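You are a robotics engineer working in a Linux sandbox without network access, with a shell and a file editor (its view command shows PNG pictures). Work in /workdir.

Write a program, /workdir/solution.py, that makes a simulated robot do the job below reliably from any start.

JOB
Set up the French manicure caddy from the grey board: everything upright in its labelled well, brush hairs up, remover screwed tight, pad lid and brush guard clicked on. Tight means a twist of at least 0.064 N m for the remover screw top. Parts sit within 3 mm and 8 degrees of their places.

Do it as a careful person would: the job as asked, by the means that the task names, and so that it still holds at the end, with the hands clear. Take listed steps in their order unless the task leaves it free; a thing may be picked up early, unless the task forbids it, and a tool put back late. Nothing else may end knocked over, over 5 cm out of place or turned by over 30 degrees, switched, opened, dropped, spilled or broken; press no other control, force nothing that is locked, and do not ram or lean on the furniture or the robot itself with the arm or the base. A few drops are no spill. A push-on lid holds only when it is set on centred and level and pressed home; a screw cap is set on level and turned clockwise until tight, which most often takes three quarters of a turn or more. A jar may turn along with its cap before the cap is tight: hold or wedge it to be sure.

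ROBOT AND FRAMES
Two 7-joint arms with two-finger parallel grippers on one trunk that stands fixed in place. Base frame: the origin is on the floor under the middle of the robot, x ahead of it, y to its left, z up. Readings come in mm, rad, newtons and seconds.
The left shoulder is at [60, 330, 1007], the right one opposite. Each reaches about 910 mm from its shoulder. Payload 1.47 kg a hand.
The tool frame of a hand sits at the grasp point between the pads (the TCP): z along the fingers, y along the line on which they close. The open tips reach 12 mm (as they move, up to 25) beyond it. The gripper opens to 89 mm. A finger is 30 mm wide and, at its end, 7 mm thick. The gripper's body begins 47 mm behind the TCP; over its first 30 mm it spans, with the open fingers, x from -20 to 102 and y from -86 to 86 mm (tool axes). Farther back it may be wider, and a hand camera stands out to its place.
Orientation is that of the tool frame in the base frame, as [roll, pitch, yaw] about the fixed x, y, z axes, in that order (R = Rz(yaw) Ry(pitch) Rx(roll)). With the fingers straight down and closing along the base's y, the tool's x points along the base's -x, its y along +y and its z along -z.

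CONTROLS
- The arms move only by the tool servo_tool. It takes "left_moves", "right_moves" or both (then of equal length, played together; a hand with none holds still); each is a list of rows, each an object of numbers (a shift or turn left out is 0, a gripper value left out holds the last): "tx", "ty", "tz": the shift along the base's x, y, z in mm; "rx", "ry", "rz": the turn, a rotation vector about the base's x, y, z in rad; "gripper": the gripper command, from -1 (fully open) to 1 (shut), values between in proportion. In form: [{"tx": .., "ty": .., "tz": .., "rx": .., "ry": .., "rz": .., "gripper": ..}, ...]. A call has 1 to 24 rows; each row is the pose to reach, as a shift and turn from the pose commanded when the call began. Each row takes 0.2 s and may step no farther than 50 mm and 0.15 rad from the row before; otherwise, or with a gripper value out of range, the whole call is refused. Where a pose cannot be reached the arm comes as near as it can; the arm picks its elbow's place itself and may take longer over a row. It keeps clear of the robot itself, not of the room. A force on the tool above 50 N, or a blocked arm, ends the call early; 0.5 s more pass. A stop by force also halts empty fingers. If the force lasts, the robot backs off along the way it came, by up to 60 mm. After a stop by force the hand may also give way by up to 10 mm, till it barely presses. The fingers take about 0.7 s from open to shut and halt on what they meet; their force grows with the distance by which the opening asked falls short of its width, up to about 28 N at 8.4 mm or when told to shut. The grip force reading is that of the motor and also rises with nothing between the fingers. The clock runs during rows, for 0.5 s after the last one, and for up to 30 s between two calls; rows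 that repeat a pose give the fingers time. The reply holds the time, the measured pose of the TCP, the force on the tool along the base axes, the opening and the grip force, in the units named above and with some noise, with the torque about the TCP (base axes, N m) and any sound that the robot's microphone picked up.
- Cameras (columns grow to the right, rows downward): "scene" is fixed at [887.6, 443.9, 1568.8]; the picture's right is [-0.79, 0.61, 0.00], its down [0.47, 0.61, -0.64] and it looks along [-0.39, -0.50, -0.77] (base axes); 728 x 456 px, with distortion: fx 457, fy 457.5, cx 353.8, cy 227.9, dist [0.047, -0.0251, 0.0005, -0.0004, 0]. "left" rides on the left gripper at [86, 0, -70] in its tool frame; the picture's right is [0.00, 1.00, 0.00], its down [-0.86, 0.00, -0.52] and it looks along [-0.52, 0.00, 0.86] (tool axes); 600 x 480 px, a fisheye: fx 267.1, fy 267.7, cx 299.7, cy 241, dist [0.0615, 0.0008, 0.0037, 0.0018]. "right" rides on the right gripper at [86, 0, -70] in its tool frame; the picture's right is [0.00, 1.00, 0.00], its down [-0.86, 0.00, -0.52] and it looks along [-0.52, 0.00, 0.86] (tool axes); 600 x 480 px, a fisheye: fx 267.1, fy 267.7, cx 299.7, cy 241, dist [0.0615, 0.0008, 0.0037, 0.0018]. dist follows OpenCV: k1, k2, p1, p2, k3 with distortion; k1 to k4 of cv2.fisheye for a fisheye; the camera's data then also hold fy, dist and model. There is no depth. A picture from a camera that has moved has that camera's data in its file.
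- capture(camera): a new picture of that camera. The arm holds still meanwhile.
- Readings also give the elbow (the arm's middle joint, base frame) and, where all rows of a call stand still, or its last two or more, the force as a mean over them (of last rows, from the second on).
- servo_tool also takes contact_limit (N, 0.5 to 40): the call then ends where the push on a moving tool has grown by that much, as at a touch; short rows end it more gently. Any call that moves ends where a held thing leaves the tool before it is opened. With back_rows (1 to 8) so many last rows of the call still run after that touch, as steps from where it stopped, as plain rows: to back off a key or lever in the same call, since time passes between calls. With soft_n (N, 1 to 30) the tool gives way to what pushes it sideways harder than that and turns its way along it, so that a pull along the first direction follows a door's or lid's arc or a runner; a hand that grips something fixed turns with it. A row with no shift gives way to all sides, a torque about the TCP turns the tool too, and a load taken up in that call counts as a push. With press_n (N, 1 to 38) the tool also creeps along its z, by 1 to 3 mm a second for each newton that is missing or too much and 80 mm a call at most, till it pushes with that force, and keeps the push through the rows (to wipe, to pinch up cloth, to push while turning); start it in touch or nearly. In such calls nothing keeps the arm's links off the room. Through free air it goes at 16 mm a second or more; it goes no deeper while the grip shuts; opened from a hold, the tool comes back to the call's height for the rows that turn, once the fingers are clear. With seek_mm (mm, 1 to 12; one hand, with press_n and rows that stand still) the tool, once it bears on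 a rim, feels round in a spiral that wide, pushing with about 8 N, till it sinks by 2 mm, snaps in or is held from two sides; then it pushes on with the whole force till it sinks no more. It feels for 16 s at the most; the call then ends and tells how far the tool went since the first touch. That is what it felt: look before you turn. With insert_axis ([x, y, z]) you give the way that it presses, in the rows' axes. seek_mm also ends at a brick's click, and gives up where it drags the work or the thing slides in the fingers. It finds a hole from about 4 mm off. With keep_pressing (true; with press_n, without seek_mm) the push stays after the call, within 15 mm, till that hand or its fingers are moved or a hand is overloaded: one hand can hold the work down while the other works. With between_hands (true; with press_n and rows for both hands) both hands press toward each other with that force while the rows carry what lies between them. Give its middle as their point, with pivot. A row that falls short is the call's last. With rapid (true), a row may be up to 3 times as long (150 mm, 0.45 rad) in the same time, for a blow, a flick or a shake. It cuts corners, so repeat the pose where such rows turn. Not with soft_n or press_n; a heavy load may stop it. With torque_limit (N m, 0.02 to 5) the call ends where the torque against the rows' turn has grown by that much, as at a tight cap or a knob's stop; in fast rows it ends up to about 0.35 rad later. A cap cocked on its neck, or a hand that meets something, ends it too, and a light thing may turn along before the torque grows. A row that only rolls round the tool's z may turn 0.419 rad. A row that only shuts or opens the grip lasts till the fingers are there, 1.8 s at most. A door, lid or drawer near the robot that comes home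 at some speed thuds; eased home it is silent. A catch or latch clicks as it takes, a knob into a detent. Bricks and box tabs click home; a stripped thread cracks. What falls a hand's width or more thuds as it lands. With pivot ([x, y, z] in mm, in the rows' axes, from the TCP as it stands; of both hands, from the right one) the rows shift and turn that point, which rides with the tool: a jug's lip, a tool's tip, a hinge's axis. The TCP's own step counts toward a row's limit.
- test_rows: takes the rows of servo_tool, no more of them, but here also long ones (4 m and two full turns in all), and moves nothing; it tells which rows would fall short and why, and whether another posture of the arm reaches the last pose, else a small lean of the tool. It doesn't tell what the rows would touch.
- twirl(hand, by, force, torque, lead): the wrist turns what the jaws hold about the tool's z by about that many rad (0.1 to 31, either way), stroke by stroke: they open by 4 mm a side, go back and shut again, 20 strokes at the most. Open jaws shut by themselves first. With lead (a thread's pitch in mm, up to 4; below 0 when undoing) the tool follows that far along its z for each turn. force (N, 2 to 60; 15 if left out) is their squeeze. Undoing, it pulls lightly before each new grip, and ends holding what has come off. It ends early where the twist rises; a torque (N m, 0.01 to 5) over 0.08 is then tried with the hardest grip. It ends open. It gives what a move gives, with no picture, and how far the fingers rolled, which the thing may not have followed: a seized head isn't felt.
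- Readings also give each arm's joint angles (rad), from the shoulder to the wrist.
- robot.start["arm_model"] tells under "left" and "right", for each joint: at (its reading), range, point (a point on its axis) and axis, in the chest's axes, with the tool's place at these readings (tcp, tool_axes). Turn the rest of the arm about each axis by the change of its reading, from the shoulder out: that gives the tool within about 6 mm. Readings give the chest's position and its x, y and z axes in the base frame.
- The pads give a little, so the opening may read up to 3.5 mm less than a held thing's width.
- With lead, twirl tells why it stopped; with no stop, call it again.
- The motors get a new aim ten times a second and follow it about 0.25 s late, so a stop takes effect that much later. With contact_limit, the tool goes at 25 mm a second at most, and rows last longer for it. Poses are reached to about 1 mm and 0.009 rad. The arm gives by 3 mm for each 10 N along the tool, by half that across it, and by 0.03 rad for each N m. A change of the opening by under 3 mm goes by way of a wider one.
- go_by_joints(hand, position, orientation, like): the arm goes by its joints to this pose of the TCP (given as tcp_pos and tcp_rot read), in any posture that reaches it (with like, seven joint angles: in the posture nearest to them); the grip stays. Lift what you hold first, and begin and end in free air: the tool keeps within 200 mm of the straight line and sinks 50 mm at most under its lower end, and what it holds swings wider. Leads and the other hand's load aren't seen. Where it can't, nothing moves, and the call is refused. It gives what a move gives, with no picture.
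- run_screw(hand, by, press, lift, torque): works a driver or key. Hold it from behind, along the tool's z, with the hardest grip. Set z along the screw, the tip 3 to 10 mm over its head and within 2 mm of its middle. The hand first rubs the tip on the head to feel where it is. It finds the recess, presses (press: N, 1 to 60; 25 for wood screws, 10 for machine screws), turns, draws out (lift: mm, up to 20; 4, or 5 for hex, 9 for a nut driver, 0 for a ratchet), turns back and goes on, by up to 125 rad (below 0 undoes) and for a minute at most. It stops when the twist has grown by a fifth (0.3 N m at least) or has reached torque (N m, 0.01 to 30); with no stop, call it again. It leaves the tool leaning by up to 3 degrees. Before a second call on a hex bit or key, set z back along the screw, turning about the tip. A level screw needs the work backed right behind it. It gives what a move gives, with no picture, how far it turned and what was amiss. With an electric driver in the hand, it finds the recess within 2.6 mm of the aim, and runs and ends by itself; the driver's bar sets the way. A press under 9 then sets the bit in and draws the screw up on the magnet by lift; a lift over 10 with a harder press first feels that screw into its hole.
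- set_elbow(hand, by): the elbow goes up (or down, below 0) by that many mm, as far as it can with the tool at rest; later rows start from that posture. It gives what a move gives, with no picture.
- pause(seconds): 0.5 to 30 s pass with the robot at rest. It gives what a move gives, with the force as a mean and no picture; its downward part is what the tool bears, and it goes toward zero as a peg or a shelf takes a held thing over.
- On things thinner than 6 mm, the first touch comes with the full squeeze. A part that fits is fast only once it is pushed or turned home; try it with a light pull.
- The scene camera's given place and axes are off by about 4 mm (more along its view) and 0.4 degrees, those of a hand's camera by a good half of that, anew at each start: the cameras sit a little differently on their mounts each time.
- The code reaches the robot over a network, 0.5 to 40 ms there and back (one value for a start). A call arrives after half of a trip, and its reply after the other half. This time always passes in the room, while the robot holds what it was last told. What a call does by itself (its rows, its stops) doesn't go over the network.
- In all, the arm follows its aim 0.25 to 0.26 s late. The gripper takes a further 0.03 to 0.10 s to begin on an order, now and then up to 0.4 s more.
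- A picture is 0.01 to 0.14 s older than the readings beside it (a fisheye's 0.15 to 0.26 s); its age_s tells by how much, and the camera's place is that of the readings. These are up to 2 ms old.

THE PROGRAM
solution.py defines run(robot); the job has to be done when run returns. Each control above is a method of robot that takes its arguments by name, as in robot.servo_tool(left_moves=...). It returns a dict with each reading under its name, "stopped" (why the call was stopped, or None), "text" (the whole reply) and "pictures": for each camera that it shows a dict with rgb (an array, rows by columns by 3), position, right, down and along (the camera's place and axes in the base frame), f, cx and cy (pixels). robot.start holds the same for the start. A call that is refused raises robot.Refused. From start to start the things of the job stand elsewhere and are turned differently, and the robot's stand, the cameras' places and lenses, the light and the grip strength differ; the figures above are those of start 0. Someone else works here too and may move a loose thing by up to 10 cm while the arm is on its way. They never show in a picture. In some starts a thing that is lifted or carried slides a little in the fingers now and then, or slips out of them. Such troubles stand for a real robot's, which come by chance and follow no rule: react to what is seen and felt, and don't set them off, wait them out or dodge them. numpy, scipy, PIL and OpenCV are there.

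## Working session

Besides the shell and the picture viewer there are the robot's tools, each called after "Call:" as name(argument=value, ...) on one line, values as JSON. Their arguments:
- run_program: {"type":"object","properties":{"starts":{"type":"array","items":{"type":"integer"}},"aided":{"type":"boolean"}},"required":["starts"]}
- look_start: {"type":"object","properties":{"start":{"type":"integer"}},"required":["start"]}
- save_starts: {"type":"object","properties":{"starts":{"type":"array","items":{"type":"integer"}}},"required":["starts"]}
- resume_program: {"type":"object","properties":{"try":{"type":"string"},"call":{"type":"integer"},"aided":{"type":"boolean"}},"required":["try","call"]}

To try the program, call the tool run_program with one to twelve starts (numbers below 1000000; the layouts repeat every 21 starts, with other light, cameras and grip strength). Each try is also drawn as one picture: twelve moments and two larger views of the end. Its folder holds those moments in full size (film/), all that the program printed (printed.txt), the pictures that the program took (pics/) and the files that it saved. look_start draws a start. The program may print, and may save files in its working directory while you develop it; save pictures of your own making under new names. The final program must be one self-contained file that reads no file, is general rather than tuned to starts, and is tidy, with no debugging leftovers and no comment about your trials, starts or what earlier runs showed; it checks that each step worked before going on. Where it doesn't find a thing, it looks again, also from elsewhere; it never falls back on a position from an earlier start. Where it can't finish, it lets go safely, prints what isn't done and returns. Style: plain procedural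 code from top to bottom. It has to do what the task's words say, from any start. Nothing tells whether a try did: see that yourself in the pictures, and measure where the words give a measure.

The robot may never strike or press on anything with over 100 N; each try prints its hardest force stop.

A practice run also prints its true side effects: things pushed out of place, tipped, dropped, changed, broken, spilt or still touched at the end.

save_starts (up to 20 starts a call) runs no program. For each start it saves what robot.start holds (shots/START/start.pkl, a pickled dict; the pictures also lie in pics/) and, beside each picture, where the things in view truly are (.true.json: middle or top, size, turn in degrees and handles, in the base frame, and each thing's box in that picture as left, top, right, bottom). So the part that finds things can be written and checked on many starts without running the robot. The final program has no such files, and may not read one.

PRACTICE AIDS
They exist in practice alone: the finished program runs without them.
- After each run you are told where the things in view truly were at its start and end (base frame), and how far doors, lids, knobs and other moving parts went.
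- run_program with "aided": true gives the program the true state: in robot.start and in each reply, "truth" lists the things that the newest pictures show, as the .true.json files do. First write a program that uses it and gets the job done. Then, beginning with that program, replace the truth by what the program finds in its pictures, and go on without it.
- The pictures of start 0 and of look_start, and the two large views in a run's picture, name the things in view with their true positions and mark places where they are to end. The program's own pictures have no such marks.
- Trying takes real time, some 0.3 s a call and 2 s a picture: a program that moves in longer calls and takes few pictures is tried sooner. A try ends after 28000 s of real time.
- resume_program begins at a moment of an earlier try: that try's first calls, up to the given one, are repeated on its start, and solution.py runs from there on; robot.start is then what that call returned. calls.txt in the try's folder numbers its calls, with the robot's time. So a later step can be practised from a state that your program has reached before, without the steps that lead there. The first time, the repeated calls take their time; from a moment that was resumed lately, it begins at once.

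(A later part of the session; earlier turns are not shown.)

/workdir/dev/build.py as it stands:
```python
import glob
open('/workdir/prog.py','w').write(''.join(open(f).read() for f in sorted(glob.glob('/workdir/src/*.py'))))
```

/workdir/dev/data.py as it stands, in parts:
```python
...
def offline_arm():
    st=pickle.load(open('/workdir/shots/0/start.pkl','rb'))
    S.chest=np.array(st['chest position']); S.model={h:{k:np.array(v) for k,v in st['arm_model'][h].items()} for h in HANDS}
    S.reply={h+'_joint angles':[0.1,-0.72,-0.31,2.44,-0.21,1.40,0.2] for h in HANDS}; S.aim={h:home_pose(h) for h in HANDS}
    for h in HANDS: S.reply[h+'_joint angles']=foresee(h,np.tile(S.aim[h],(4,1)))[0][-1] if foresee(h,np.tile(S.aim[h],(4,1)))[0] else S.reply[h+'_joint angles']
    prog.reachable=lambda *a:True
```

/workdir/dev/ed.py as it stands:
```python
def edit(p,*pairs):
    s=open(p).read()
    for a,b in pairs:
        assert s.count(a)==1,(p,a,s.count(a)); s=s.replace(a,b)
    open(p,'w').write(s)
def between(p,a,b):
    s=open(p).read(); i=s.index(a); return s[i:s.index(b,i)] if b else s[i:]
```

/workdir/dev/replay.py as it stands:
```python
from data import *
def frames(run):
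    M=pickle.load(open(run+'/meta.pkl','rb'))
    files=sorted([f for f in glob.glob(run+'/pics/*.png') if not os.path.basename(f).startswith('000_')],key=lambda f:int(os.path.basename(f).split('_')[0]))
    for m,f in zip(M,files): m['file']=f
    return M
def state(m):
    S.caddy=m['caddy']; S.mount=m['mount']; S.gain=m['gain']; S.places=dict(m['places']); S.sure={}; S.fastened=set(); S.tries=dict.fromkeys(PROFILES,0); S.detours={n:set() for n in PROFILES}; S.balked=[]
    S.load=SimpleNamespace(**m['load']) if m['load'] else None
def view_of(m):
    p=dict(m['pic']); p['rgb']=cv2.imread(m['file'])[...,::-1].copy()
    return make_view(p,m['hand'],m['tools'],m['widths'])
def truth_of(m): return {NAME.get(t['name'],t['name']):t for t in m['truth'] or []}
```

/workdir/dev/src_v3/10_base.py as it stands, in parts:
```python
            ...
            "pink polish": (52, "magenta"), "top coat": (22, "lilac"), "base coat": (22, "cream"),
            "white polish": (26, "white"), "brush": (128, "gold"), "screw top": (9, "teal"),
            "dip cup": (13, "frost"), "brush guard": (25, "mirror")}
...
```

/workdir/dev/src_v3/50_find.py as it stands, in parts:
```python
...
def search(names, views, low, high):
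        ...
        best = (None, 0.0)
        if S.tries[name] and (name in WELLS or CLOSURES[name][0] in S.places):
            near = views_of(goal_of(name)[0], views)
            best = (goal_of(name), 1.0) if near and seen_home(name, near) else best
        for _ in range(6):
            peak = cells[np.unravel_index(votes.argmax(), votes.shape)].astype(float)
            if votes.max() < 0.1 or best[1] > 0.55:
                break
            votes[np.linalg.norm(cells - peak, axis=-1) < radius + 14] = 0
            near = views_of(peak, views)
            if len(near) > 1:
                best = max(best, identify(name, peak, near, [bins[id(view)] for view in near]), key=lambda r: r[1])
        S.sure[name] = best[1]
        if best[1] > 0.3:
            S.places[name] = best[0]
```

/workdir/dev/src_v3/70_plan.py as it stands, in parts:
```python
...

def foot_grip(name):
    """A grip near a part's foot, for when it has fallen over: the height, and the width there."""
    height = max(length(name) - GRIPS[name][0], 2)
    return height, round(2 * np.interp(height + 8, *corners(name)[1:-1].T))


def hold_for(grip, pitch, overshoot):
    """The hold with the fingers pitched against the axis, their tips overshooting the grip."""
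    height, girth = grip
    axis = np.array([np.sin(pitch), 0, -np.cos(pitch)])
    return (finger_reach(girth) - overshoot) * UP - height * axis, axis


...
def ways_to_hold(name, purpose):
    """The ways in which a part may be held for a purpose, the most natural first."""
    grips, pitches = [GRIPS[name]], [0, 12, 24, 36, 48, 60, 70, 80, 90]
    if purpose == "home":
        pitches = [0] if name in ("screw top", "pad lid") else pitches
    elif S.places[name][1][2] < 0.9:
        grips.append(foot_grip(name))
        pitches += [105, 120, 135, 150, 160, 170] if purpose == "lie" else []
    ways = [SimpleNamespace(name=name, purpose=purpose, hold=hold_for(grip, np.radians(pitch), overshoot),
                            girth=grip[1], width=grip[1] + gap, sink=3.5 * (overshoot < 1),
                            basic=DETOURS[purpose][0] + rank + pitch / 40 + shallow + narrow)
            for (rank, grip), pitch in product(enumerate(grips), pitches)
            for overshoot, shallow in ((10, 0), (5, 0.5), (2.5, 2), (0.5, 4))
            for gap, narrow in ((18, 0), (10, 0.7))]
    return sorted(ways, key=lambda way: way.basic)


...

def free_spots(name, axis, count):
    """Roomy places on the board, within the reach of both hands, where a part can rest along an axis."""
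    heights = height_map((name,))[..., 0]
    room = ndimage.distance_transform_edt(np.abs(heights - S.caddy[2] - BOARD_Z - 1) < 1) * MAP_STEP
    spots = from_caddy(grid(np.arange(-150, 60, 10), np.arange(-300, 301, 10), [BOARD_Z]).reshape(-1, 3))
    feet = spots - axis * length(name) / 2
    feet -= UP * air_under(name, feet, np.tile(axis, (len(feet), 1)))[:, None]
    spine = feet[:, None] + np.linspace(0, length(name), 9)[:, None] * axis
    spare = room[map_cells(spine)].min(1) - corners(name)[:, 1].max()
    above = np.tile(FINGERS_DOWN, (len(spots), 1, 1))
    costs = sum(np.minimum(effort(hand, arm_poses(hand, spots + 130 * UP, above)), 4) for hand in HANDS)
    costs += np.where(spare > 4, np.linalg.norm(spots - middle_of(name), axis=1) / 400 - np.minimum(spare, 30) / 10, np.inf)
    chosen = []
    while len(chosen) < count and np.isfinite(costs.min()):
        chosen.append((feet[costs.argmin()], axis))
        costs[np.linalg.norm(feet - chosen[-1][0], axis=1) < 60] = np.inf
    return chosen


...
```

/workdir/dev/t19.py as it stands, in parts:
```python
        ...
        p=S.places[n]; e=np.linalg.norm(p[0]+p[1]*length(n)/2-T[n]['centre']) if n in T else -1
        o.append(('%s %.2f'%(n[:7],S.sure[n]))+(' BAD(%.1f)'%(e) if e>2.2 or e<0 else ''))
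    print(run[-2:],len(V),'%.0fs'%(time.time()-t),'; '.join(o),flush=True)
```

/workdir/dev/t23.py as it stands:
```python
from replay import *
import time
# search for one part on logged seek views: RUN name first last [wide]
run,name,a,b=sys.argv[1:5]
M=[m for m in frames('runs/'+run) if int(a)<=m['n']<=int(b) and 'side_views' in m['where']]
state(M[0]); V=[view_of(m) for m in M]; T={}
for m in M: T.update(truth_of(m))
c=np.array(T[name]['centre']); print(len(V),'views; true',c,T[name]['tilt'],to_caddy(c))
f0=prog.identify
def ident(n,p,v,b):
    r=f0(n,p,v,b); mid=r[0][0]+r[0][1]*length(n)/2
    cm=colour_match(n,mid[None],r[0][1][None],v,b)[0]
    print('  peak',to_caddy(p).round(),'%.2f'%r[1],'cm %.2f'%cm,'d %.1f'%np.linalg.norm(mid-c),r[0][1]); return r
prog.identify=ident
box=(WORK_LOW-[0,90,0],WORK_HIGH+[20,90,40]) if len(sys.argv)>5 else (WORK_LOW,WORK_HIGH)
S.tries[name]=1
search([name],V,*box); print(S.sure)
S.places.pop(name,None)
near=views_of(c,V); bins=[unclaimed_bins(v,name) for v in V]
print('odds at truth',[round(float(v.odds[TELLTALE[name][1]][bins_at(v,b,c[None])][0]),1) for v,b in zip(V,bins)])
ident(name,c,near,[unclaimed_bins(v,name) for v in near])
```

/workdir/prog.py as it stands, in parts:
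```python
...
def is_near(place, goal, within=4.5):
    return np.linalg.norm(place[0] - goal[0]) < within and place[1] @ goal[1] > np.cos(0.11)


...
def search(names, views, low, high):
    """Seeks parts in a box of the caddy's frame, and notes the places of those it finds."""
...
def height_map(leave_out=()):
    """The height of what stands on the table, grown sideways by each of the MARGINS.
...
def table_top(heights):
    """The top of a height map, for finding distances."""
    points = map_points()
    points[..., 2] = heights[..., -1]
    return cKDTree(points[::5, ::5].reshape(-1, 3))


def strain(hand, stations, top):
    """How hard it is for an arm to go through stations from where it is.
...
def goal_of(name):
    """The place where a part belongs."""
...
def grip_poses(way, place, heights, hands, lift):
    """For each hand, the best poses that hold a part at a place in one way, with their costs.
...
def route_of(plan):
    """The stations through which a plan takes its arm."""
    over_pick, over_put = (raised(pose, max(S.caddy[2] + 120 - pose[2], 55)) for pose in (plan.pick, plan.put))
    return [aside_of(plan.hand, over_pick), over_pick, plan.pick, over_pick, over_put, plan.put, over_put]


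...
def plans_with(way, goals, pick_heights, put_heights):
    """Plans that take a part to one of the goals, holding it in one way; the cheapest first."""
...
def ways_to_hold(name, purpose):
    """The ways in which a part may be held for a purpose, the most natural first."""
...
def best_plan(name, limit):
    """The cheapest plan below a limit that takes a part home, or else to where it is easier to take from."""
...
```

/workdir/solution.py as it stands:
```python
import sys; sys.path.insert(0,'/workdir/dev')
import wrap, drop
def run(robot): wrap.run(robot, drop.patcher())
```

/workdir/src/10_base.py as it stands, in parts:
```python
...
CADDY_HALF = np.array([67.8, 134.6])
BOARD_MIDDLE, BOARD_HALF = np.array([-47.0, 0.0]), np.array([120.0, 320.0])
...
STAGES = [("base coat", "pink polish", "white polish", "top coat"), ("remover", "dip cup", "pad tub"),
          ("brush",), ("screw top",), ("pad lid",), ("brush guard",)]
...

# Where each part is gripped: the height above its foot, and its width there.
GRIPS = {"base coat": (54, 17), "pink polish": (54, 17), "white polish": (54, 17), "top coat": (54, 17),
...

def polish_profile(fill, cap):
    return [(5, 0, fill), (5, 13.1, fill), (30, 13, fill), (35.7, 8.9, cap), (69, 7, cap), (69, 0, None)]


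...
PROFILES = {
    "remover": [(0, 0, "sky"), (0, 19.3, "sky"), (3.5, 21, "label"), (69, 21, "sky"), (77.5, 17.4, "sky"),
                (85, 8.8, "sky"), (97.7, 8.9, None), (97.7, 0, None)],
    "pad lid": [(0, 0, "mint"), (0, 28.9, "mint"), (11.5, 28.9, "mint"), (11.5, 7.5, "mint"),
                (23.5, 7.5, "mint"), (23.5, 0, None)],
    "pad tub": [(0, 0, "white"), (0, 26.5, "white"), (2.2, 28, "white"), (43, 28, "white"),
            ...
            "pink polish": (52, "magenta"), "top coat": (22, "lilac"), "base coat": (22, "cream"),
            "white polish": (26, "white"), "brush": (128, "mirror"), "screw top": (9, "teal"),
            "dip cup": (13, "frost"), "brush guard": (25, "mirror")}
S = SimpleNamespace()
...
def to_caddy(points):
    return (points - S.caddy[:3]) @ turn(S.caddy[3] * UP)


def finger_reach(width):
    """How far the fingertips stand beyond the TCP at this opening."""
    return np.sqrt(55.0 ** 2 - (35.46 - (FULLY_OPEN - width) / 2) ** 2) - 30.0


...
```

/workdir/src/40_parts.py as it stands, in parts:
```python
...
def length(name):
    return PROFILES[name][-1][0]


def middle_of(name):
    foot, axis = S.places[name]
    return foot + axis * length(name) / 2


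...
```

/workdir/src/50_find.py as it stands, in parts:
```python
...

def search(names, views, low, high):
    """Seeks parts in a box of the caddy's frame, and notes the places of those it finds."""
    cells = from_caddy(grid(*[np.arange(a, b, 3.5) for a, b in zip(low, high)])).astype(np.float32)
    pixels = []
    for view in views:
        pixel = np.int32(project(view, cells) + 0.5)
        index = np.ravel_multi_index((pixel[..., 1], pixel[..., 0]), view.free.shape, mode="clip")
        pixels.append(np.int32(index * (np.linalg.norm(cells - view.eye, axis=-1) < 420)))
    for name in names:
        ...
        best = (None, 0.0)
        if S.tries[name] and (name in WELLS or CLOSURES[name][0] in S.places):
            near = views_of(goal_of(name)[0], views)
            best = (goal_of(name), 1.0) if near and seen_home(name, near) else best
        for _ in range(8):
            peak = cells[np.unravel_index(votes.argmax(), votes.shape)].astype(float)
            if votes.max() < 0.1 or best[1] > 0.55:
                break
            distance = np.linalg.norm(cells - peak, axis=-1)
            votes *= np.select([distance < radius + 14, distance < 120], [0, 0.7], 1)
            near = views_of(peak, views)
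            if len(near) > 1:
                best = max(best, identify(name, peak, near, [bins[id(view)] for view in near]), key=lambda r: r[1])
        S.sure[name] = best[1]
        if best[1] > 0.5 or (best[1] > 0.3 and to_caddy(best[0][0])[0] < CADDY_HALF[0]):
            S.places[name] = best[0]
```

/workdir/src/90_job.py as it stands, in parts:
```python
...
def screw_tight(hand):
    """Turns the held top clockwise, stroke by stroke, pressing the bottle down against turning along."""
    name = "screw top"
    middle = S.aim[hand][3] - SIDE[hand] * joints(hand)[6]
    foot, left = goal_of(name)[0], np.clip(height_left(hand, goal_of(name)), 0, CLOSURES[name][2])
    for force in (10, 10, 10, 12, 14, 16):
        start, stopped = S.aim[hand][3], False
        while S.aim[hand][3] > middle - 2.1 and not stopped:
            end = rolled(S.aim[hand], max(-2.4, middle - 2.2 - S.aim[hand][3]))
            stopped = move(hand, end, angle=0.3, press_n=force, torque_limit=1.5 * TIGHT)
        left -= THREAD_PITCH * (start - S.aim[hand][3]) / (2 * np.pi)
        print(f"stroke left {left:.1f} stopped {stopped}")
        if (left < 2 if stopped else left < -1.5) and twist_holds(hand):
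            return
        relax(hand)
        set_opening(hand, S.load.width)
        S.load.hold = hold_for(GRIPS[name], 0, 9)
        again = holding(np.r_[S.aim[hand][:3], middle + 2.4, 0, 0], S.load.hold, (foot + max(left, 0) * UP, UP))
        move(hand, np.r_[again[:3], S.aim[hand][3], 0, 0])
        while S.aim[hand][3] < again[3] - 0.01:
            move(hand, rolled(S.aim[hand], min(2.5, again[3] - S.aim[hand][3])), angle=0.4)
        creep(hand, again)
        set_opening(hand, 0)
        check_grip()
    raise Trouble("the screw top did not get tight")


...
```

```bash
cd /workdir && for r in 015_start52 017_start63; do grep -n "search" runs/$r/log.txt | head -2 | cut -c1-260; done; export OMP_NUM_THREADS=1; cat > /tmp/c.py <<'E'
import sys; sys.path.insert(0,'/workdir/dev')
from replay import *
for run in('runs/015_start52','runs/017_start63'):
    M=frames(run); G=[m for m in M if m['gain']][0]; ms=[m for m in M if 'side_views' in m['where'] and 'first_survey' in m['where']]
    state(G); V=[view_of(m) for m in ms]; T={}
    for m in ms: T.update(truth_of(m))
    c=np.array(T['brush']['centre']); print(len(V),to_caddy(c),T['brush']['tilt'])
    f0=identify
    def ident(n,p,v,b):
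        r=f0(n,p,v,b); mid=r[0][0]+r[0][1]*length(n)/2
        print('  peak',to_caddy(p).round(),'%.2f'%r[1],'d %.1f'%np.linalg.norm(mid-c),r[0][1]); return r
    prog.identify=ident
    S.places.pop('brush guard',None)
    search(['brush'],V,WORK_LOW,WORK_HIGH)
E
python3 /tmp/c.py
```

```text
68:    search remover 0.74; pad lid 0.82; pad tub 0.73; pink polish 0.79; top coat 0.71; base coat 0.76; white polish 0.80; brush 0.74; screw top 0.85; dip cup 0.77; brush guard 0.83
79:    search remover 0.70; pad lid 0.82; pad tub 0.80; pink polish 0.74; top coat 0.66; base coat 0.75; white polish 0.79; brush 0.66; screw top 0.76; dip cup 0.84; brush guard 0.73
127:    search base coat 0.70 [676. 166. 780.] [-0.26  0.96  0.02] TRUE #115 [676. 166. 781.] tilt 90
10 [-128.23  194.81  -15.07] 90
  peak [-100.   75.   -8.] 0.03 d 133.9 [-0.    0.01  1.  ]
  peak [-97.  75. -26.] 0.03 d 138.7 [ 0.02 -0.02  1.  ]
  peak [107. 502.  -1.] 0.04 d 373.8 [-0.25 -0.15  0.96]
  peak [-167. -198.  -29.] 0.04 d 332.1 [-0.01  1.   -0.01]
  peak [ -41. -412.  -19.] 0.02 d 594.7 [0.22 0.12 0.97]
  peak [-149. -321.  -29.] 0.02 d 517.7 [0.39 0.03 0.92]
  peak [ 106. -160.  -33.] 0.04 d 415.8 [-0.2  -0.29  0.94]
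  peak [-166.  -72.   -5.] 0.03 d 302.0 [ 0.25 -0.97 -0.01]
12 [-128.23  195.    -14.65] 90
  peak [-96. 187.  -5.] 0.02 d 63.8 [0.31 0.1  0.95]
  peak [-96. 187. -22.] 0.02 d 63.8 [0.31 0.1  0.95]
  peak [-170.   86.  -33.] 0.01 d 142.2 [ 0.01 -0.01  1.  ]
  peak [ -16. -324.  -29.] 0.01 d 544.0 [-0.63 -0.09  0.77]
  peak [ 106. -153.  -33.] 0.12 d 399.3 [-0.54 -0.84 -0.04]
  peak [-97. 194.  13.] 0.03 d 72.1 [ 0.91 -0.4  -0.07]
  peak [-173.   43.  -29.] 0.02 d 164.1 [-0.01 -0.02  1.  ]
```

```bash
cd /workdir && cat > /tmp/e.py <<'E'
import sys; sys.path.insert(0,'/workdir/dev')
from ed import *
edit('src/10_base.py',('"brush": (128, "mirror")','"brush": (128, "gold")'))
edit('src/50_find.py',('''            distance = np.linalg.norm(cells - peak, axis=-1)
            votes *= np.select([distance < radius + 14, distance < 120], [0, 0.7], 1)
''','''            votes[np.linalg.norm(cells - peak, axis=-1) < radius + 14] = 0
            votes[among_others(cells)] *= 0.6
'''),
('''(best[1] > 0.3 and to_caddy(best[0][0])[0] < CADDY_HALF[0])''','''(best[1] > 0.3 and not among_others(best[0][0]))'''),
('''def search(''','''def among_others(points):
    """Which points lie behind the board, where other things are kept."""
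    return to_caddy(points)[..., 0] > BOARD_MIDDLE[0] + BOARD_HALF[0]


def search('''))
edit('dev/t19.py',("""o.append(('%s %.2f'%(n[:7],S.sure[n]))""","""o.append(('%.2f'%(S.sure[n]))"""))
E
python3 /tmp/e.py; export OMP_NUM_THREADS=1; python3 dev/t23.py 017_start66 "dip cup" 850 934 w;  python3 dev/t23.py 017_start73 "brush" 610 634
(python3 dev/t19.py runs/016_start6* runs/015_start5[2-5] runs/013_start4* > /tmp/a.txt &  python3 dev/t19.py runs/016_start7* runs/015_start5[6-9] runs/017* > /tmp/b.txt; wait); cat /tmp/a.txt /tmp/b.txt
```

```text
26 views; true [354. -60. 773.] 0 [-193.18  -10.    -23.08]
  peak [128. 157. -23.] 0.29 cm 1.04 d 368.7 [-0.01 -0.04  1.  ]
  peak [127. 128. -33.] 0.26 cm 1.02 d 360.6 [-0.09  0.8   0.6 ]
  peak [-187.  -12.  -33.] 0.63 cm 0.55 d 0.4 [-0.01 -0.    1.  ]
{'dip cup': np.float64(0.6255090459954383)}
odds at truth [0.0, 0.1, 0.3, -0.3, 0.0, 0.0, -0.6, -0.0, -0.1, 0.0, 0.0, 0.0, 0.2, 0.0, 0.2, -0.1, 1.6, 0.1, 0.0, 0.0, 0.0, 0.0, -0.0, 0.0, 1.5, -0.2]
  peak [-193.  -10.  -23.] 0.60 cm 0.53 d 0.4 [-0. -0.  1.]
5 views; true [517. 100. 801.] 89 [20.11 -0.32  5.03]
  peak [-166.  -97.  -30.] 0.02 cm -0.45 d 220.9 [-0.05  0.74 -0.67]
  peak [ 68. -16.   5.] 0.45 cm 0.55 d 7.5 [ 0.95 -0.32  0.03]
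  peak [ -23. -321.  -33.] 0.02 cm -0.86 d 344.2 [ 0.18 -0.21  0.96]
  peak [  72. -135.  -26.] 0.04 cm -0.24 d 150.2 [ 0.53  0.41 -0.74]
  peak [68. -2. -9.] 0.03 cm -0.26 d 76.5 [ 0.23 -0.04  0.97]
  peak [  61. -174.   26.] 0.02 cm -0.61 d 177.4 [-0.32  0.01  0.95]
  peak [  71. -272.  -23.] 0.03 cm -1.09 d 283.8 [ 0.   -0.01  1.  ]
  peak [-166. -194.  -30.] 0.02 cm -0.73 d 269.4 [ 0.15 -0.36  0.92]
{'brush': np.float64(0.44561909703266417)}
odds at truth [-0.9, -1.0, 0.0, 0.0, -1.8]
  peak [20. -0.  5.] 0.05 cm 0.03 d 78.1 [-0.01 -0.    1.  ]
60 10 13s 0.75; 0.78; 0.77; 0.77; 0.70; 0.77; 0.78; 0.73; 0.82; 0.88; 0.77
61 12 14s 0.72; 0.80; 0.76; 0.74; 0.68; 0.72; 0.77; 0.67; 0.77; 0.86; 0.80
62 12 13s 0.80; 0.81; 0.79; 0.76; 0.67; 0.74; 0.71; 0.68; 0.83; 0.89; 0.73
64 10 11s 0.78; 0.82; 0.75; 0.78; 0.66; 0.75; 0.78; 0.62; 0.86; 0.90; 0.68
69 12 15s 0.79; 0.85; 0.78; 0.69; 0.71; 0.77; 0.81; 0.69; 0.77; 0.88; 0.74
52 10 13s 0.74; 0.82; 0.70; 0.79; 0.71; 0.75; 0.80; 0.74; 0.85; 0.77; 0.83
53 12 13s 0.74; 0.73; 0.74; 0.74; 0.66; 0.74; 0.74; 0.67; 0.84; 0.80; 0.81
54 12 15s 0.79; 0.81; 0.78; 0.78; 0.70; 0.76; 0.79; 0.69; 0.74; 0.86; 0.78
55 10 13s 0.74; 0.80; 0.64; 0.71; 0.72; 0.75; 0.75; 0.73; 0.86; 0.84; 0.75
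42 12 16s 0.78; 0.84; 0.83; 0.77; 0.75; 0.77; 0.80; 0.69; 0.79; 0.86; 0.72
43 12 14s 0.74; 0.82; 0.70; 0.75; 0.67; 0.79; 0.77; 0.62; 0.86; 0.85; 0.68
45 12 12s 0.76; 0.82; 0.76; 0.76; 0.72; 0.72; 0.82; 0.70; 0.79; 0.85; 0.72
46 12 13s 0.82; 0.86; 0.73; 0.74; 0.69; 0.72; 0.76; 0.69; 0.78; 0.80; 0.73
48 12 15s 0.76; 0.84; 0.72; 0.66; 0.65; 0.75; 0.73; 0.60; 0.81; 0.86; 0.77
49 12 17s 0.73; 0.82; 0.79; 0.63; 0.54; 0.69; 0.72; 0.61; 0.80; 0.65; 0.72
70 12 13s 0.76; 0.84; 0.80; 0.67; 0.65; 0.70; 0.74; 0.70; 0.80; 0.74; 0.71
71 11 15s 0.75; 0.80; 0.75; 0.73; 0.65; 0.72; 0.78; 0.68; 0.84; 0.85; 0.76
72 10 12s 0.74; 0.82; 0.78; 0.78; 0.70; 0.77; 0.75; 0.68; 0.74; 0.82; 0.79
56 12 13s 0.79; 0.80; 0.77; 0.77; 0.61; 0.77; 0.80; 0.66; 0.89; 0.89; 0.77
57 12 14s 0.79; 0.80; 0.72; 0.78; 0.73; 0.80; 0.85; 0.69; 0.78; 0.87; 0.77
58 9 12s 0.76; 0.83; 0.73; 0.73; 0.70; 0.75; 0.75; 0.70; 0.80; 0.69; 0.80
59 13 15s 0.80; 0.80; 0.61; 0.69; 0.67; 0.69; 0.79; 0.67; 0.78; 0.76; 0.73
63 12 16s 0.70; 0.82; 0.79; 0.75; 0.64; 0.75; 0.79; 0.66; 0.76; 0.84; 0.73
65 10 11s 0.77; 0.80; 0.79; 0.73; 0.60; 0.70; 0.78; 0.68; 0.84; 0.84; 0.74
66 10 13s 0.80; 0.73; 0.78; 0.73; 0.67; 0.70; 0.77; 0.69; 0.76; 0.82; 0.73
67 12 15s 0.75; 0.82; 0.74; 0.72; 0.70; 0.69; 0.75; 0.66; 0.79; 0.78; 0.71
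68 12 14s 0.71; 0.81; 0.82; 0.75; 0.74; 0.74; 0.75; 0.62; 0.86; 0.84; 0.75
73 10 13s 0.79; 0.84; 0.74; 0.75; 0.74; 0.72; 0.79; 0.70; 0.81; 0.83; 0.75
```

```bash
cd /workdir && export OMP_NUM_THREADS=1; grep -n "capture" runs/017_start73/log.txt | awk -F'[# ]' '$2>600 && $2<640' | cut -c1-90; python3 dev/t23.py 017_start73 "brush" 600 634 | head -4; sed -i 's/"brush": (128, "gold")/"brush": (128, "mirror")/' src/10_base.py;  python3 dev/t23.py 017_start73 "brush" 600 634;  python3 /tmp/c.py;  sed -i 's/"brush": (128, "mirror")/"brush": (128, "gold")/' src/10_base.py
```

```text
776:#604 capture left carry_out>pick_up>look>capture
781:#607 capture left carry_out>pick_up>look>capture
800:#622 capture right seek>side_views>views_from>look>capture
803:#625 capture right seek>side_views>views_from>look>capture
806:#628 capture right seek>side_views>views_from>look>capture
809:#631 capture right seek>side_views>views_from>look>capture
812:#634 capture right seek>side_views>views_from>look>capture
821:#639 capture left carry_out>pick_up>look>capture
5 views; true [517. 100. 801.] 89 [20.11 -0.32  5.03]
  peak [-166.  -97.  -30.] 0.02 cm -0.45 d 220.9 [-0.05  0.74 -0.67]
  peak [ 68. -16.   5.] 0.45 cm 0.55 d 7.5 [ 0.95 -0.32  0.03]
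  peak [ -23. -321.  -33.] 0.02 cm -0.86 d 344.2 [ 0.18 -0.21  0.96]
5 views; true [517. 100. 801.] 89 [20.11 -0.32  5.03]
  peak [-167.  -93.  -30.] 0.02 cm -0.71 d 212.2 [ 0.05 -0.38  0.92]
  peak [ 68. -16.   5.] 0.45 cm 0.55 d 7.5 [ 0.95 -0.32  0.03]
  peak [  68. -128.    2.] 0.02 cm -0.67 d 160.7 [0. 0. 1.]
  peak [ 71.   5. -19.] 0.04 cm -0.10 d 74.4 [0.27 0.07 0.96]
  peak [  71. -492.    2.] 0.03 cm -0.97 d 496.2 [-0.01  0.02  1.  ]
  peak [  72. -103.  -16.] 0.02 cm -0.34 d 125.7 [ 0.28 -0.03  0.96]
  peak [ 58. -65.  47.] 0.04 cm 0.00 d 68.4 [ 0.35 -0.61  0.71]
  peak [ 65. -33.  16.] 0.04 cm -0.08 d 78.6 [-0.23 -0.2   0.95]
{'brush': np.float64(0.44561909703266417)}
odds at truth [-1.3, -1.4, 0.0, 0.0, -1.9]
  peak [20. -0.  5.] 0.05 cm 0.03 d 78.1 [-0.01 -0.    1.  ]
10 [-128.23  194.81  -15.07] 90
  peak [-100.   75.   -8.] 0.03 d 133.9 [-0.    0.01  1.  ]
  peak [-97.  75. -26.] 0.03 d 138.7 [ 0.02 -0.02  1.  ]
  peak [-124.  156.  -15.] 0.74 d 0.8 [ 0.   -1.   -0.01]
12 [-128.23  195.    -14.65] 90
  peak [-96. 187.  -5.] 0.02 d 63.8 [0.31 0.1  0.95]
  peak [-96. 187. -22.] 0.02 d 63.8 [0.31 0.1  0.95]
  peak [-124.  156.  -12.] 0.66 d 0.7 [ 0.   -1.   -0.01]
```

```bash
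cd /workdir && export OMP_NUM_THREADS=1; cat > dev/t26.py <<'E'
from replay import *
import time
offline_arm()
# planner on a logged state: RUN name call
run,name,n=sys.argv[1:4]
m=[m for m in frames('runs/'+run) if m['n']>=int(n)][0]; state(m); S.load=None
S.fastened={k for k in CLOSURES if k in S.places and CLOSURES[k][0] in S.places and is_near(S.places[k],goal_of(k))}
print({k:to_caddy(middle_of(k)).round().tolist() for k in S.places},S.places[name],S.caddy)
H=height_map((name,))
for purpose in('home','lie'):
    ok=[]
    for way in ways_to_hold(name,purpose):
        g=grip_poses(way,S.places[name],H,HANDS,70)
        if any(g.values()): ok.append('p%.0f h%.0f w%d c%.1f'%(np.degrees(np.arctan2(way.hold[1][0],-way.hold[1][2])),(UP*finger_reach(way.girth)-way.hold[0])@way.hold[1],way.width,way.basic+min(v[0][0] for v in g.values() if v)))
    print(purpose,len(ok),ok[:10])
for k in range(4):
    t=time.time(); p=best_plan(name,25)
    if not p: print('NONE'); break
    print('%s %s c%.1f p%.0f w%d s%d'%(p.purpose,p.hand[0],p.cost,np.degrees(np.arctan2(p.hold[1][0],-p.hold[1][2])),p.width,p.sink),to_caddy(p.goal[0]).round(),'%.0fs'%(time.time()-t))
    S.places[name]=p.goal; S.detours[name].add(p.purpose)
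    if p.purpose=='home': break
E
python3 dev/t26.py 017_start63 "brush guard" 1003; python3 dev/t26.py 017_start73 "brush" 636; python3 dev/t26.py 017_start68 "brush guard" 1400
```

```text
{'base coat': [43.0, 100.0, 19.0], 'pink polish': [42.0, 33.0, 19.0], 'white polish': [44.0, -33.0, 19.0], 'top coat': [43.0, -98.0, 19.0], 'remover': [-26.0, 101.0, 33.0], 'pad tub': [-25.0, -93.0, 10.0], 'brush': [-26.0, -25.0, 53.0], 'dip cup': [-26.0, 33.0, 5.0], 'screw top': [-26.0, 101.0, 76.0], 'pad lid': [-24.0, -94.0, 40.0], 'brush guard': [-92.0, 104.0, -26.0]} (array([532.02,   3.34, 769.56]), array([1.  , 0.  , 0.02])) [ 647.22 -100.22  795.65   -0.  ]
home 0 []
lie 0 []
NONE
{'pad lid': [-29.0, -390.0, -25.0], 'screw top': [-155.0, -78.0, -22.0], 'brush guard': [-97.0, 77.0, -8.0], 'base coat': [43.0, 98.0, 19.0], 'pink polish': [44.0, 33.0, 18.0], 'white polish': [42.0, -35.0, 18.0], 'top coat': [43.0, -100.0, 18.0], 'remover': [-26.0, 101.0, 33.0], 'pad tub': [-24.0, -93.0, 10.0], 'dip cup': [-26.0, 34.0, 4.0], 'brush': [22.0, -0.0, 4.0]} (array([445.26, 122.56, 799.66]), array([ 0.96, -0.29,  0.01])) [496.89 100.33 795.97  -0.  ]
home 0 []
lie 0 []
NONE
{'pad lid': [-124.0, -155.0, -19.0], 'base coat': [42.0, 98.0, 19.0], 'brush guard': [-83.0, 110.0, -25.0], 'pink polish': [42.0, 33.0, 19.0], 'top coat': [42.0, -99.0, 19.0], 'white polish': [43.0, -33.0, 19.0], 'remover': [-24.0, 100.0, 33.0], 'pad tub': [-24.0, -94.0, 10.0], 'dip cup': [-27.0, 34.0, 4.0], 'brush': [-27.0, -25.0, 53.0]} (array([620.61, 137.68, 771.26]), array([-0.26,  0.96,  0.01])) [697.42  49.78 795.99  -0.  ]
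home 0 []
lie 0 []
NONE
```

```bash
cd /workdir && export OMP_NUM_THREADS=1; python3 - <<'E'
import sys; sys.path.insert(0,'/workdir/dev')
from data import *
print({n:foot_grip(n) for n in PROFILES})
from ed import *
p='src/10_base.py'
edit(p,(between(p,'# Where each part is gripped','\n\ndef polish_profile'),'''# Where each part is gripped: the height above its foot, and its width there. The first grip is
# the usual one, the others are for a part that has fallen over.
GRIPS = dict.fromkeys(STAGES[0], [(54, 17), (15, 26)]) | {
    "remover": [(62, 42), (36, 42)],
    "dip cup": [(24, 32), (2, 28)],
    "pad tub": [(42, 56), (10, 56)],
    "brush": [(75, 7), (40, 7), (132, 6), (12, 7)],
    "screw top": [(15, 26), (2, 26)],
    "pad lid": [(24.5, 15), (2, 58)],
    "brush guard": [(35, 12), (11, 12)],
}
'''))
p='src/70_plan.py'
edit(p,(between(p,'def foot_grip','def hold_for'),''),
('grips, pitches = [GRIPS[name]], [0,','grips, pitches = GRIPS[name][:1], [0,'),
('''        grips.append(foot_grip(name))
        pitches += [105, 120, 135, 150, 160, 170] if''','''        grips = GRIPS[name]
        pitches += [105, 120, 135, 150, 160, 170, -80, -90, -105] if'''),
('rank + pitch / 40','rank + abs(pitch) / 40'))
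edit('src/90_job.py',('hold_for(GRIPS[name], 0, 9)','hold_for(GRIPS[name][0], 0, 9)'))
E
grep -n "GRIPS" src/*.py | cut -c1-150; python3 dev/t26.py 017_start63 "brush guard" 1003 | tail -n +2; python3 dev/t26.py 017_start73 "brush" 636| tail -n +2; python3 dev/t26.py 017_start68 "brush guard" 1400| tail -n +2
```

```text
{'remover': (35.7, 42), 'pad lid': (2, 58), 'pad tub': (9.600000000000001, 56), 'pink polish': (15, 26), 'top coat': (15, 26), 'base coat': (15, 26), 'white polish': (15, 26), 'brush': (78, 7), 'screw top': (2.3000000000000007, 26), 'dip cup': (2, 28), 'brush guard': (11, 12)}
src/10_base.py:71:GRIPS = dict.fromkeys(STAGES[0], [(54, 17), (15, 26)]) | {
src/70_plan.py:106:    grips, pitches = GRIPS[name][:1], [0, 12, 24, 36, 48, 60, 70, 80, 90]
src/70_plan.py:110:        grips = GRIPS[name]
src/90_job.py:162:        S.load.hold = hold_for(GRIPS[name][0], 0, 9)
home 0 []
lie 4 ['p-90 h11 w30 c15.1', 'p-90 h11 w22 c15.8', 'p-90 h11 w30 c17.1', 'p-90 h11 w22 c17.8']
lie r c15.2 p-90 w30 s0 [-88. 221. -24.] 11s
NONE
home 0 []
lie 1 ['p60 h132 w16 c21.5']
NONE
home 0 []
lie 0 []
NONE
```

```bash
cd /workdir && export OMP_NUM_THREADS=1; cat >> dev/t26.py <<'E'
if len(sys.argv)>4:
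  print(S.places[name]); H=height_map((name,)); G=height_map((name,CLOSURES[name][0])) if name in CLOSURES else H; top=table_top(H)
  for way in ways_to_hold(name,'home'):
    a=grip_poses(way,S.places[name],H,HANDS,70); b=grip_poses(way,goal_of(name),G,HANDS,50)
    if any(a.values()):
        pl=plans_with(way,[goal_of(name)],H,G)
        print('p%.0f w%d s%d'%(np.degrees(np.arctan2(way.hold[1][0],-way.hold[1][2])),way.width,way.sink),{h:len(v) for h,v in a.items()},{h:len(v) for h,v in b.items()},[(p.hand[0],round(p.cost,1),round(strain(p.hand,route_of(p),top),1)) for p in pl[:6]])
E
python3 dev/t26.py 017_start63 "brush guard" 1003 x | tail -n +4 | cut -c1-250
```

```text
lie r c15.2 p-90 w30 s0 [-88. 221. -24.] 11s
NONE
(array([559.24, 121.36, 771.65]), array([ 0.36, -0.93,  0.  ]))
```

```bash
cd /workdir && export OMP_NUM_THREADS=1; python3 - <<'E'
import sys; sys.path.insert(0,'/workdir/dev')
from ed import *
p='src/70_plan.py'
edit(p,(between(p,'def free_spots','    spots = from_caddy'),'''def free_spots(name, axis, count):
    """Roomy places on the board where a part can rest along an axis, and be gripped again from above."""
    heights, grip = height_map((name,)), GRIPS[name][0]
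    way = SimpleNamespace(name=name, hold=hold_for(grip, np.arccos(axis[2]), 2.5), girth=grip[1], width=grip[1] + 18)
    room = ndimage.distance_transform_edt(np.abs(heights[..., 0] - S.caddy[2] - BOARD_Z - 1) < 1) * MAP_STEP
'''),
('''        chosen.append((feet[costs.argmin()], axis))
        costs[np.linalg.norm(feet - chosen[-1][0], axis=1) < 60] = np.inf
''','''        place = feet[costs.argmin()], axis
        handy = any(grip_poses(way, place, heights, HANDS, 70).values())
        chosen += [place] * handy
        costs[np.linalg.norm(feet - place[0], axis=1) < (60 if handy else 30)] = np.inf
'''))
E
python3 dev/t26.py 017_start63 "brush guard" 1003 | tail -n +4 | cut -c1-250; (python3 dev/t20.py runs/016_start60 1 "brush guard" "screw top" "dip cup" "brush" > /tmp/a.txt & python3 dev/t20.py runs/016_start72 2 "pad lid" "pad tub" "remover" "top coat" > /tmp/b.txt; wait); cat /tmp/a.txt /tmp/b.txt
```

```text
lie r c15.2 p-90 w30 s0 [-128.  121.  -24.] 11s
home l c6.6 p90 w30 s3 [-25. -25.  93.] 6s
60 brush guard [-58. 297.]   58 2s home l c3.4 p90 w30 s0
60 brush guard [-94. 190.]  122 7s home r c6.7 p90 w30 s0
60 brush guard [ -69. -242.]  162 10s home r c8.7 p90 w30 s3
60 brush guard [-119. -157.] FLIP 23s lie l c14.7 p135 w30 s0 > home l c4.6 p90 w30 s0
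60 screw top   [ 36. 305.]  -69 17s stand r c10.0 p60 w44 s3 > home l c0.0 p0 w44 s0
60 screw top   [-35. 183.] -114 27s lie r c10.3 p-90 w44 s0 > stand r c9.6 p70 w44 s3 > home l c0.0 p0 w44 s0
60 screw top   [  23. -304.] -148 4s stand r c5.8 p60 w44 s0 > home r c0.0 p0 w44 s0
60 screw top   [ -68. -289.] FLIP 24s lie r c13.8 p150 w44 s0 > stand r c10.4 p70 w36 s3 > home r c0.0 p0 w44 s0
60 dip cup     [-32. 233.] -122 3s home l c4.2 p60 w50 s0
60 dip cup     [-58. 167.]   59 3s home l c4.1 p60 w50 s0
60 dip cup     [-159.   96.]  -71 3s home r c4.0 p60 w50 s0
60 dip cup     [-117.   92.] FLIP 18s lie r c13.3 p150 w46 s0 > home l c7.9 p70 w42 s3
60 brush       [  1. 306.]   60 7s home l c10.3 p90 w25 s3
60 brush       [-64. 261.]  170 4s home r c7.0 p80 w25 s3
60 brush       [ -42. -314.]  -90 4s home r c8.0 p80 w25 s3
60 brush       [-118.  219.]   25 4s home l c8.5 p80 w17 s3
72 pad lid     [-108. -133.]  -33 11s stand r c8.2 p48 w33 s0 > home l c0.0 p0 w33 s0
72 pad lid     [-142.   66.]  -68 26s stand r c11.1 p48 w33 s0 > home l c0.0 p0 w33 s0
72 pad lid     [-122. -294.]  110 7s stand r c6.6 p48 w33 s0 > home r c0.0 p0 w33 s0
72 pad lid     [-130.  -44.] FLIP 16s NONE
72 pad tub     [-123. -102.] -155 0s home l c1.5 p48 w74 s0
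72 pad tub     [ 18. 182.]  128 12s stand l c8.0 p48 w74 s0 > home r c0.0 p0 w74 s0
72 pad tub     [-41. 239.]  176 4s home r c2.6 p48 w74 s0
72 pad tub     [ 20. 221.] FLIP 7s lie l c12.3 p-105 w74 s0 > home r c3.8 p70 w74 s0
72 remover     [-83. 313.] -123 1s home l c2.0 p60 w60 s0
72 remover     [-59. 307.]   91 1s home l c1.6 p48 w60 s0
72 remover     [-157. -134.]    4 2s home r c2.4 p70 w60 s0
72 remover     [   5. -257.]   23 27s lie r c13.7 p105 w60 s0 > home r c7.2 p70 w52 s0
72 top coat    [-118.  -39.]  121 12s stand r c8.6 p60 w36 s0 > home r c0.0 p0 w35 s0
72 top coat    [  32. -291.]   84 8s home l c6.5 p80 w35 s0
72 top coat    [ 21. 242.]  -42 1s home l c3.0 p70 w35 s0
72 top coat    [-149.  315.] -113 3s home l c5.0 p70 w27 s0
```

```bash
cd /workdir && python3 dev/build.py && printf "import sys; sys.path.insert(0,'/workdir/dev')\nfrom wrap import run\n" > solution.py && cat dev/ev.sh dev/ev2.sh
```

```text
#!/bin/bash
# notable events of runs
for r in "$@"; do echo "=== $r"; grep -v "^#\|^    \(examine\|in_hand\|watch True\|measure_hold\|lower\|next_plan\|seen_home.*True\)\|hand, to its place\|^stroke\|^  File\|^    [a-z ^~]*[(=^~]" $r/log.txt | cut -c1-210; grep "out of reach\|blocked\|thud\|crack\|hardest" $r/log.txt | grep -v " test " | cut -c1-60,120-330 | head -${N:-5}; done
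#!/bin/bash
for r in "$@"; do echo "=== $r"; grep -v "^#\|^    \(examine\|in_hand\|watch True\|measure_hold\|lower\|seen_home\|search remover.*pad lid.*brush guard\)\|hand, to\|^stroke\|^real\|next_plan.*home cost [01]\." $r/log.txt | sed 's/ pick \[.*//; s/^    //; s/next_plan/  plan/; s/stopped in row.*the held thing left.*/SLIP/; s/\[ */[/g; s/\.\([] ]\)/\1/g; s/  */ /g' | cut -c1-150 | awk '{k=$1" "$2" "$3; if(k==p){c++} else {if(c>0)print "   ... x" c " last: " l; c=0; print}; p=k; l=$0}' ; done
```

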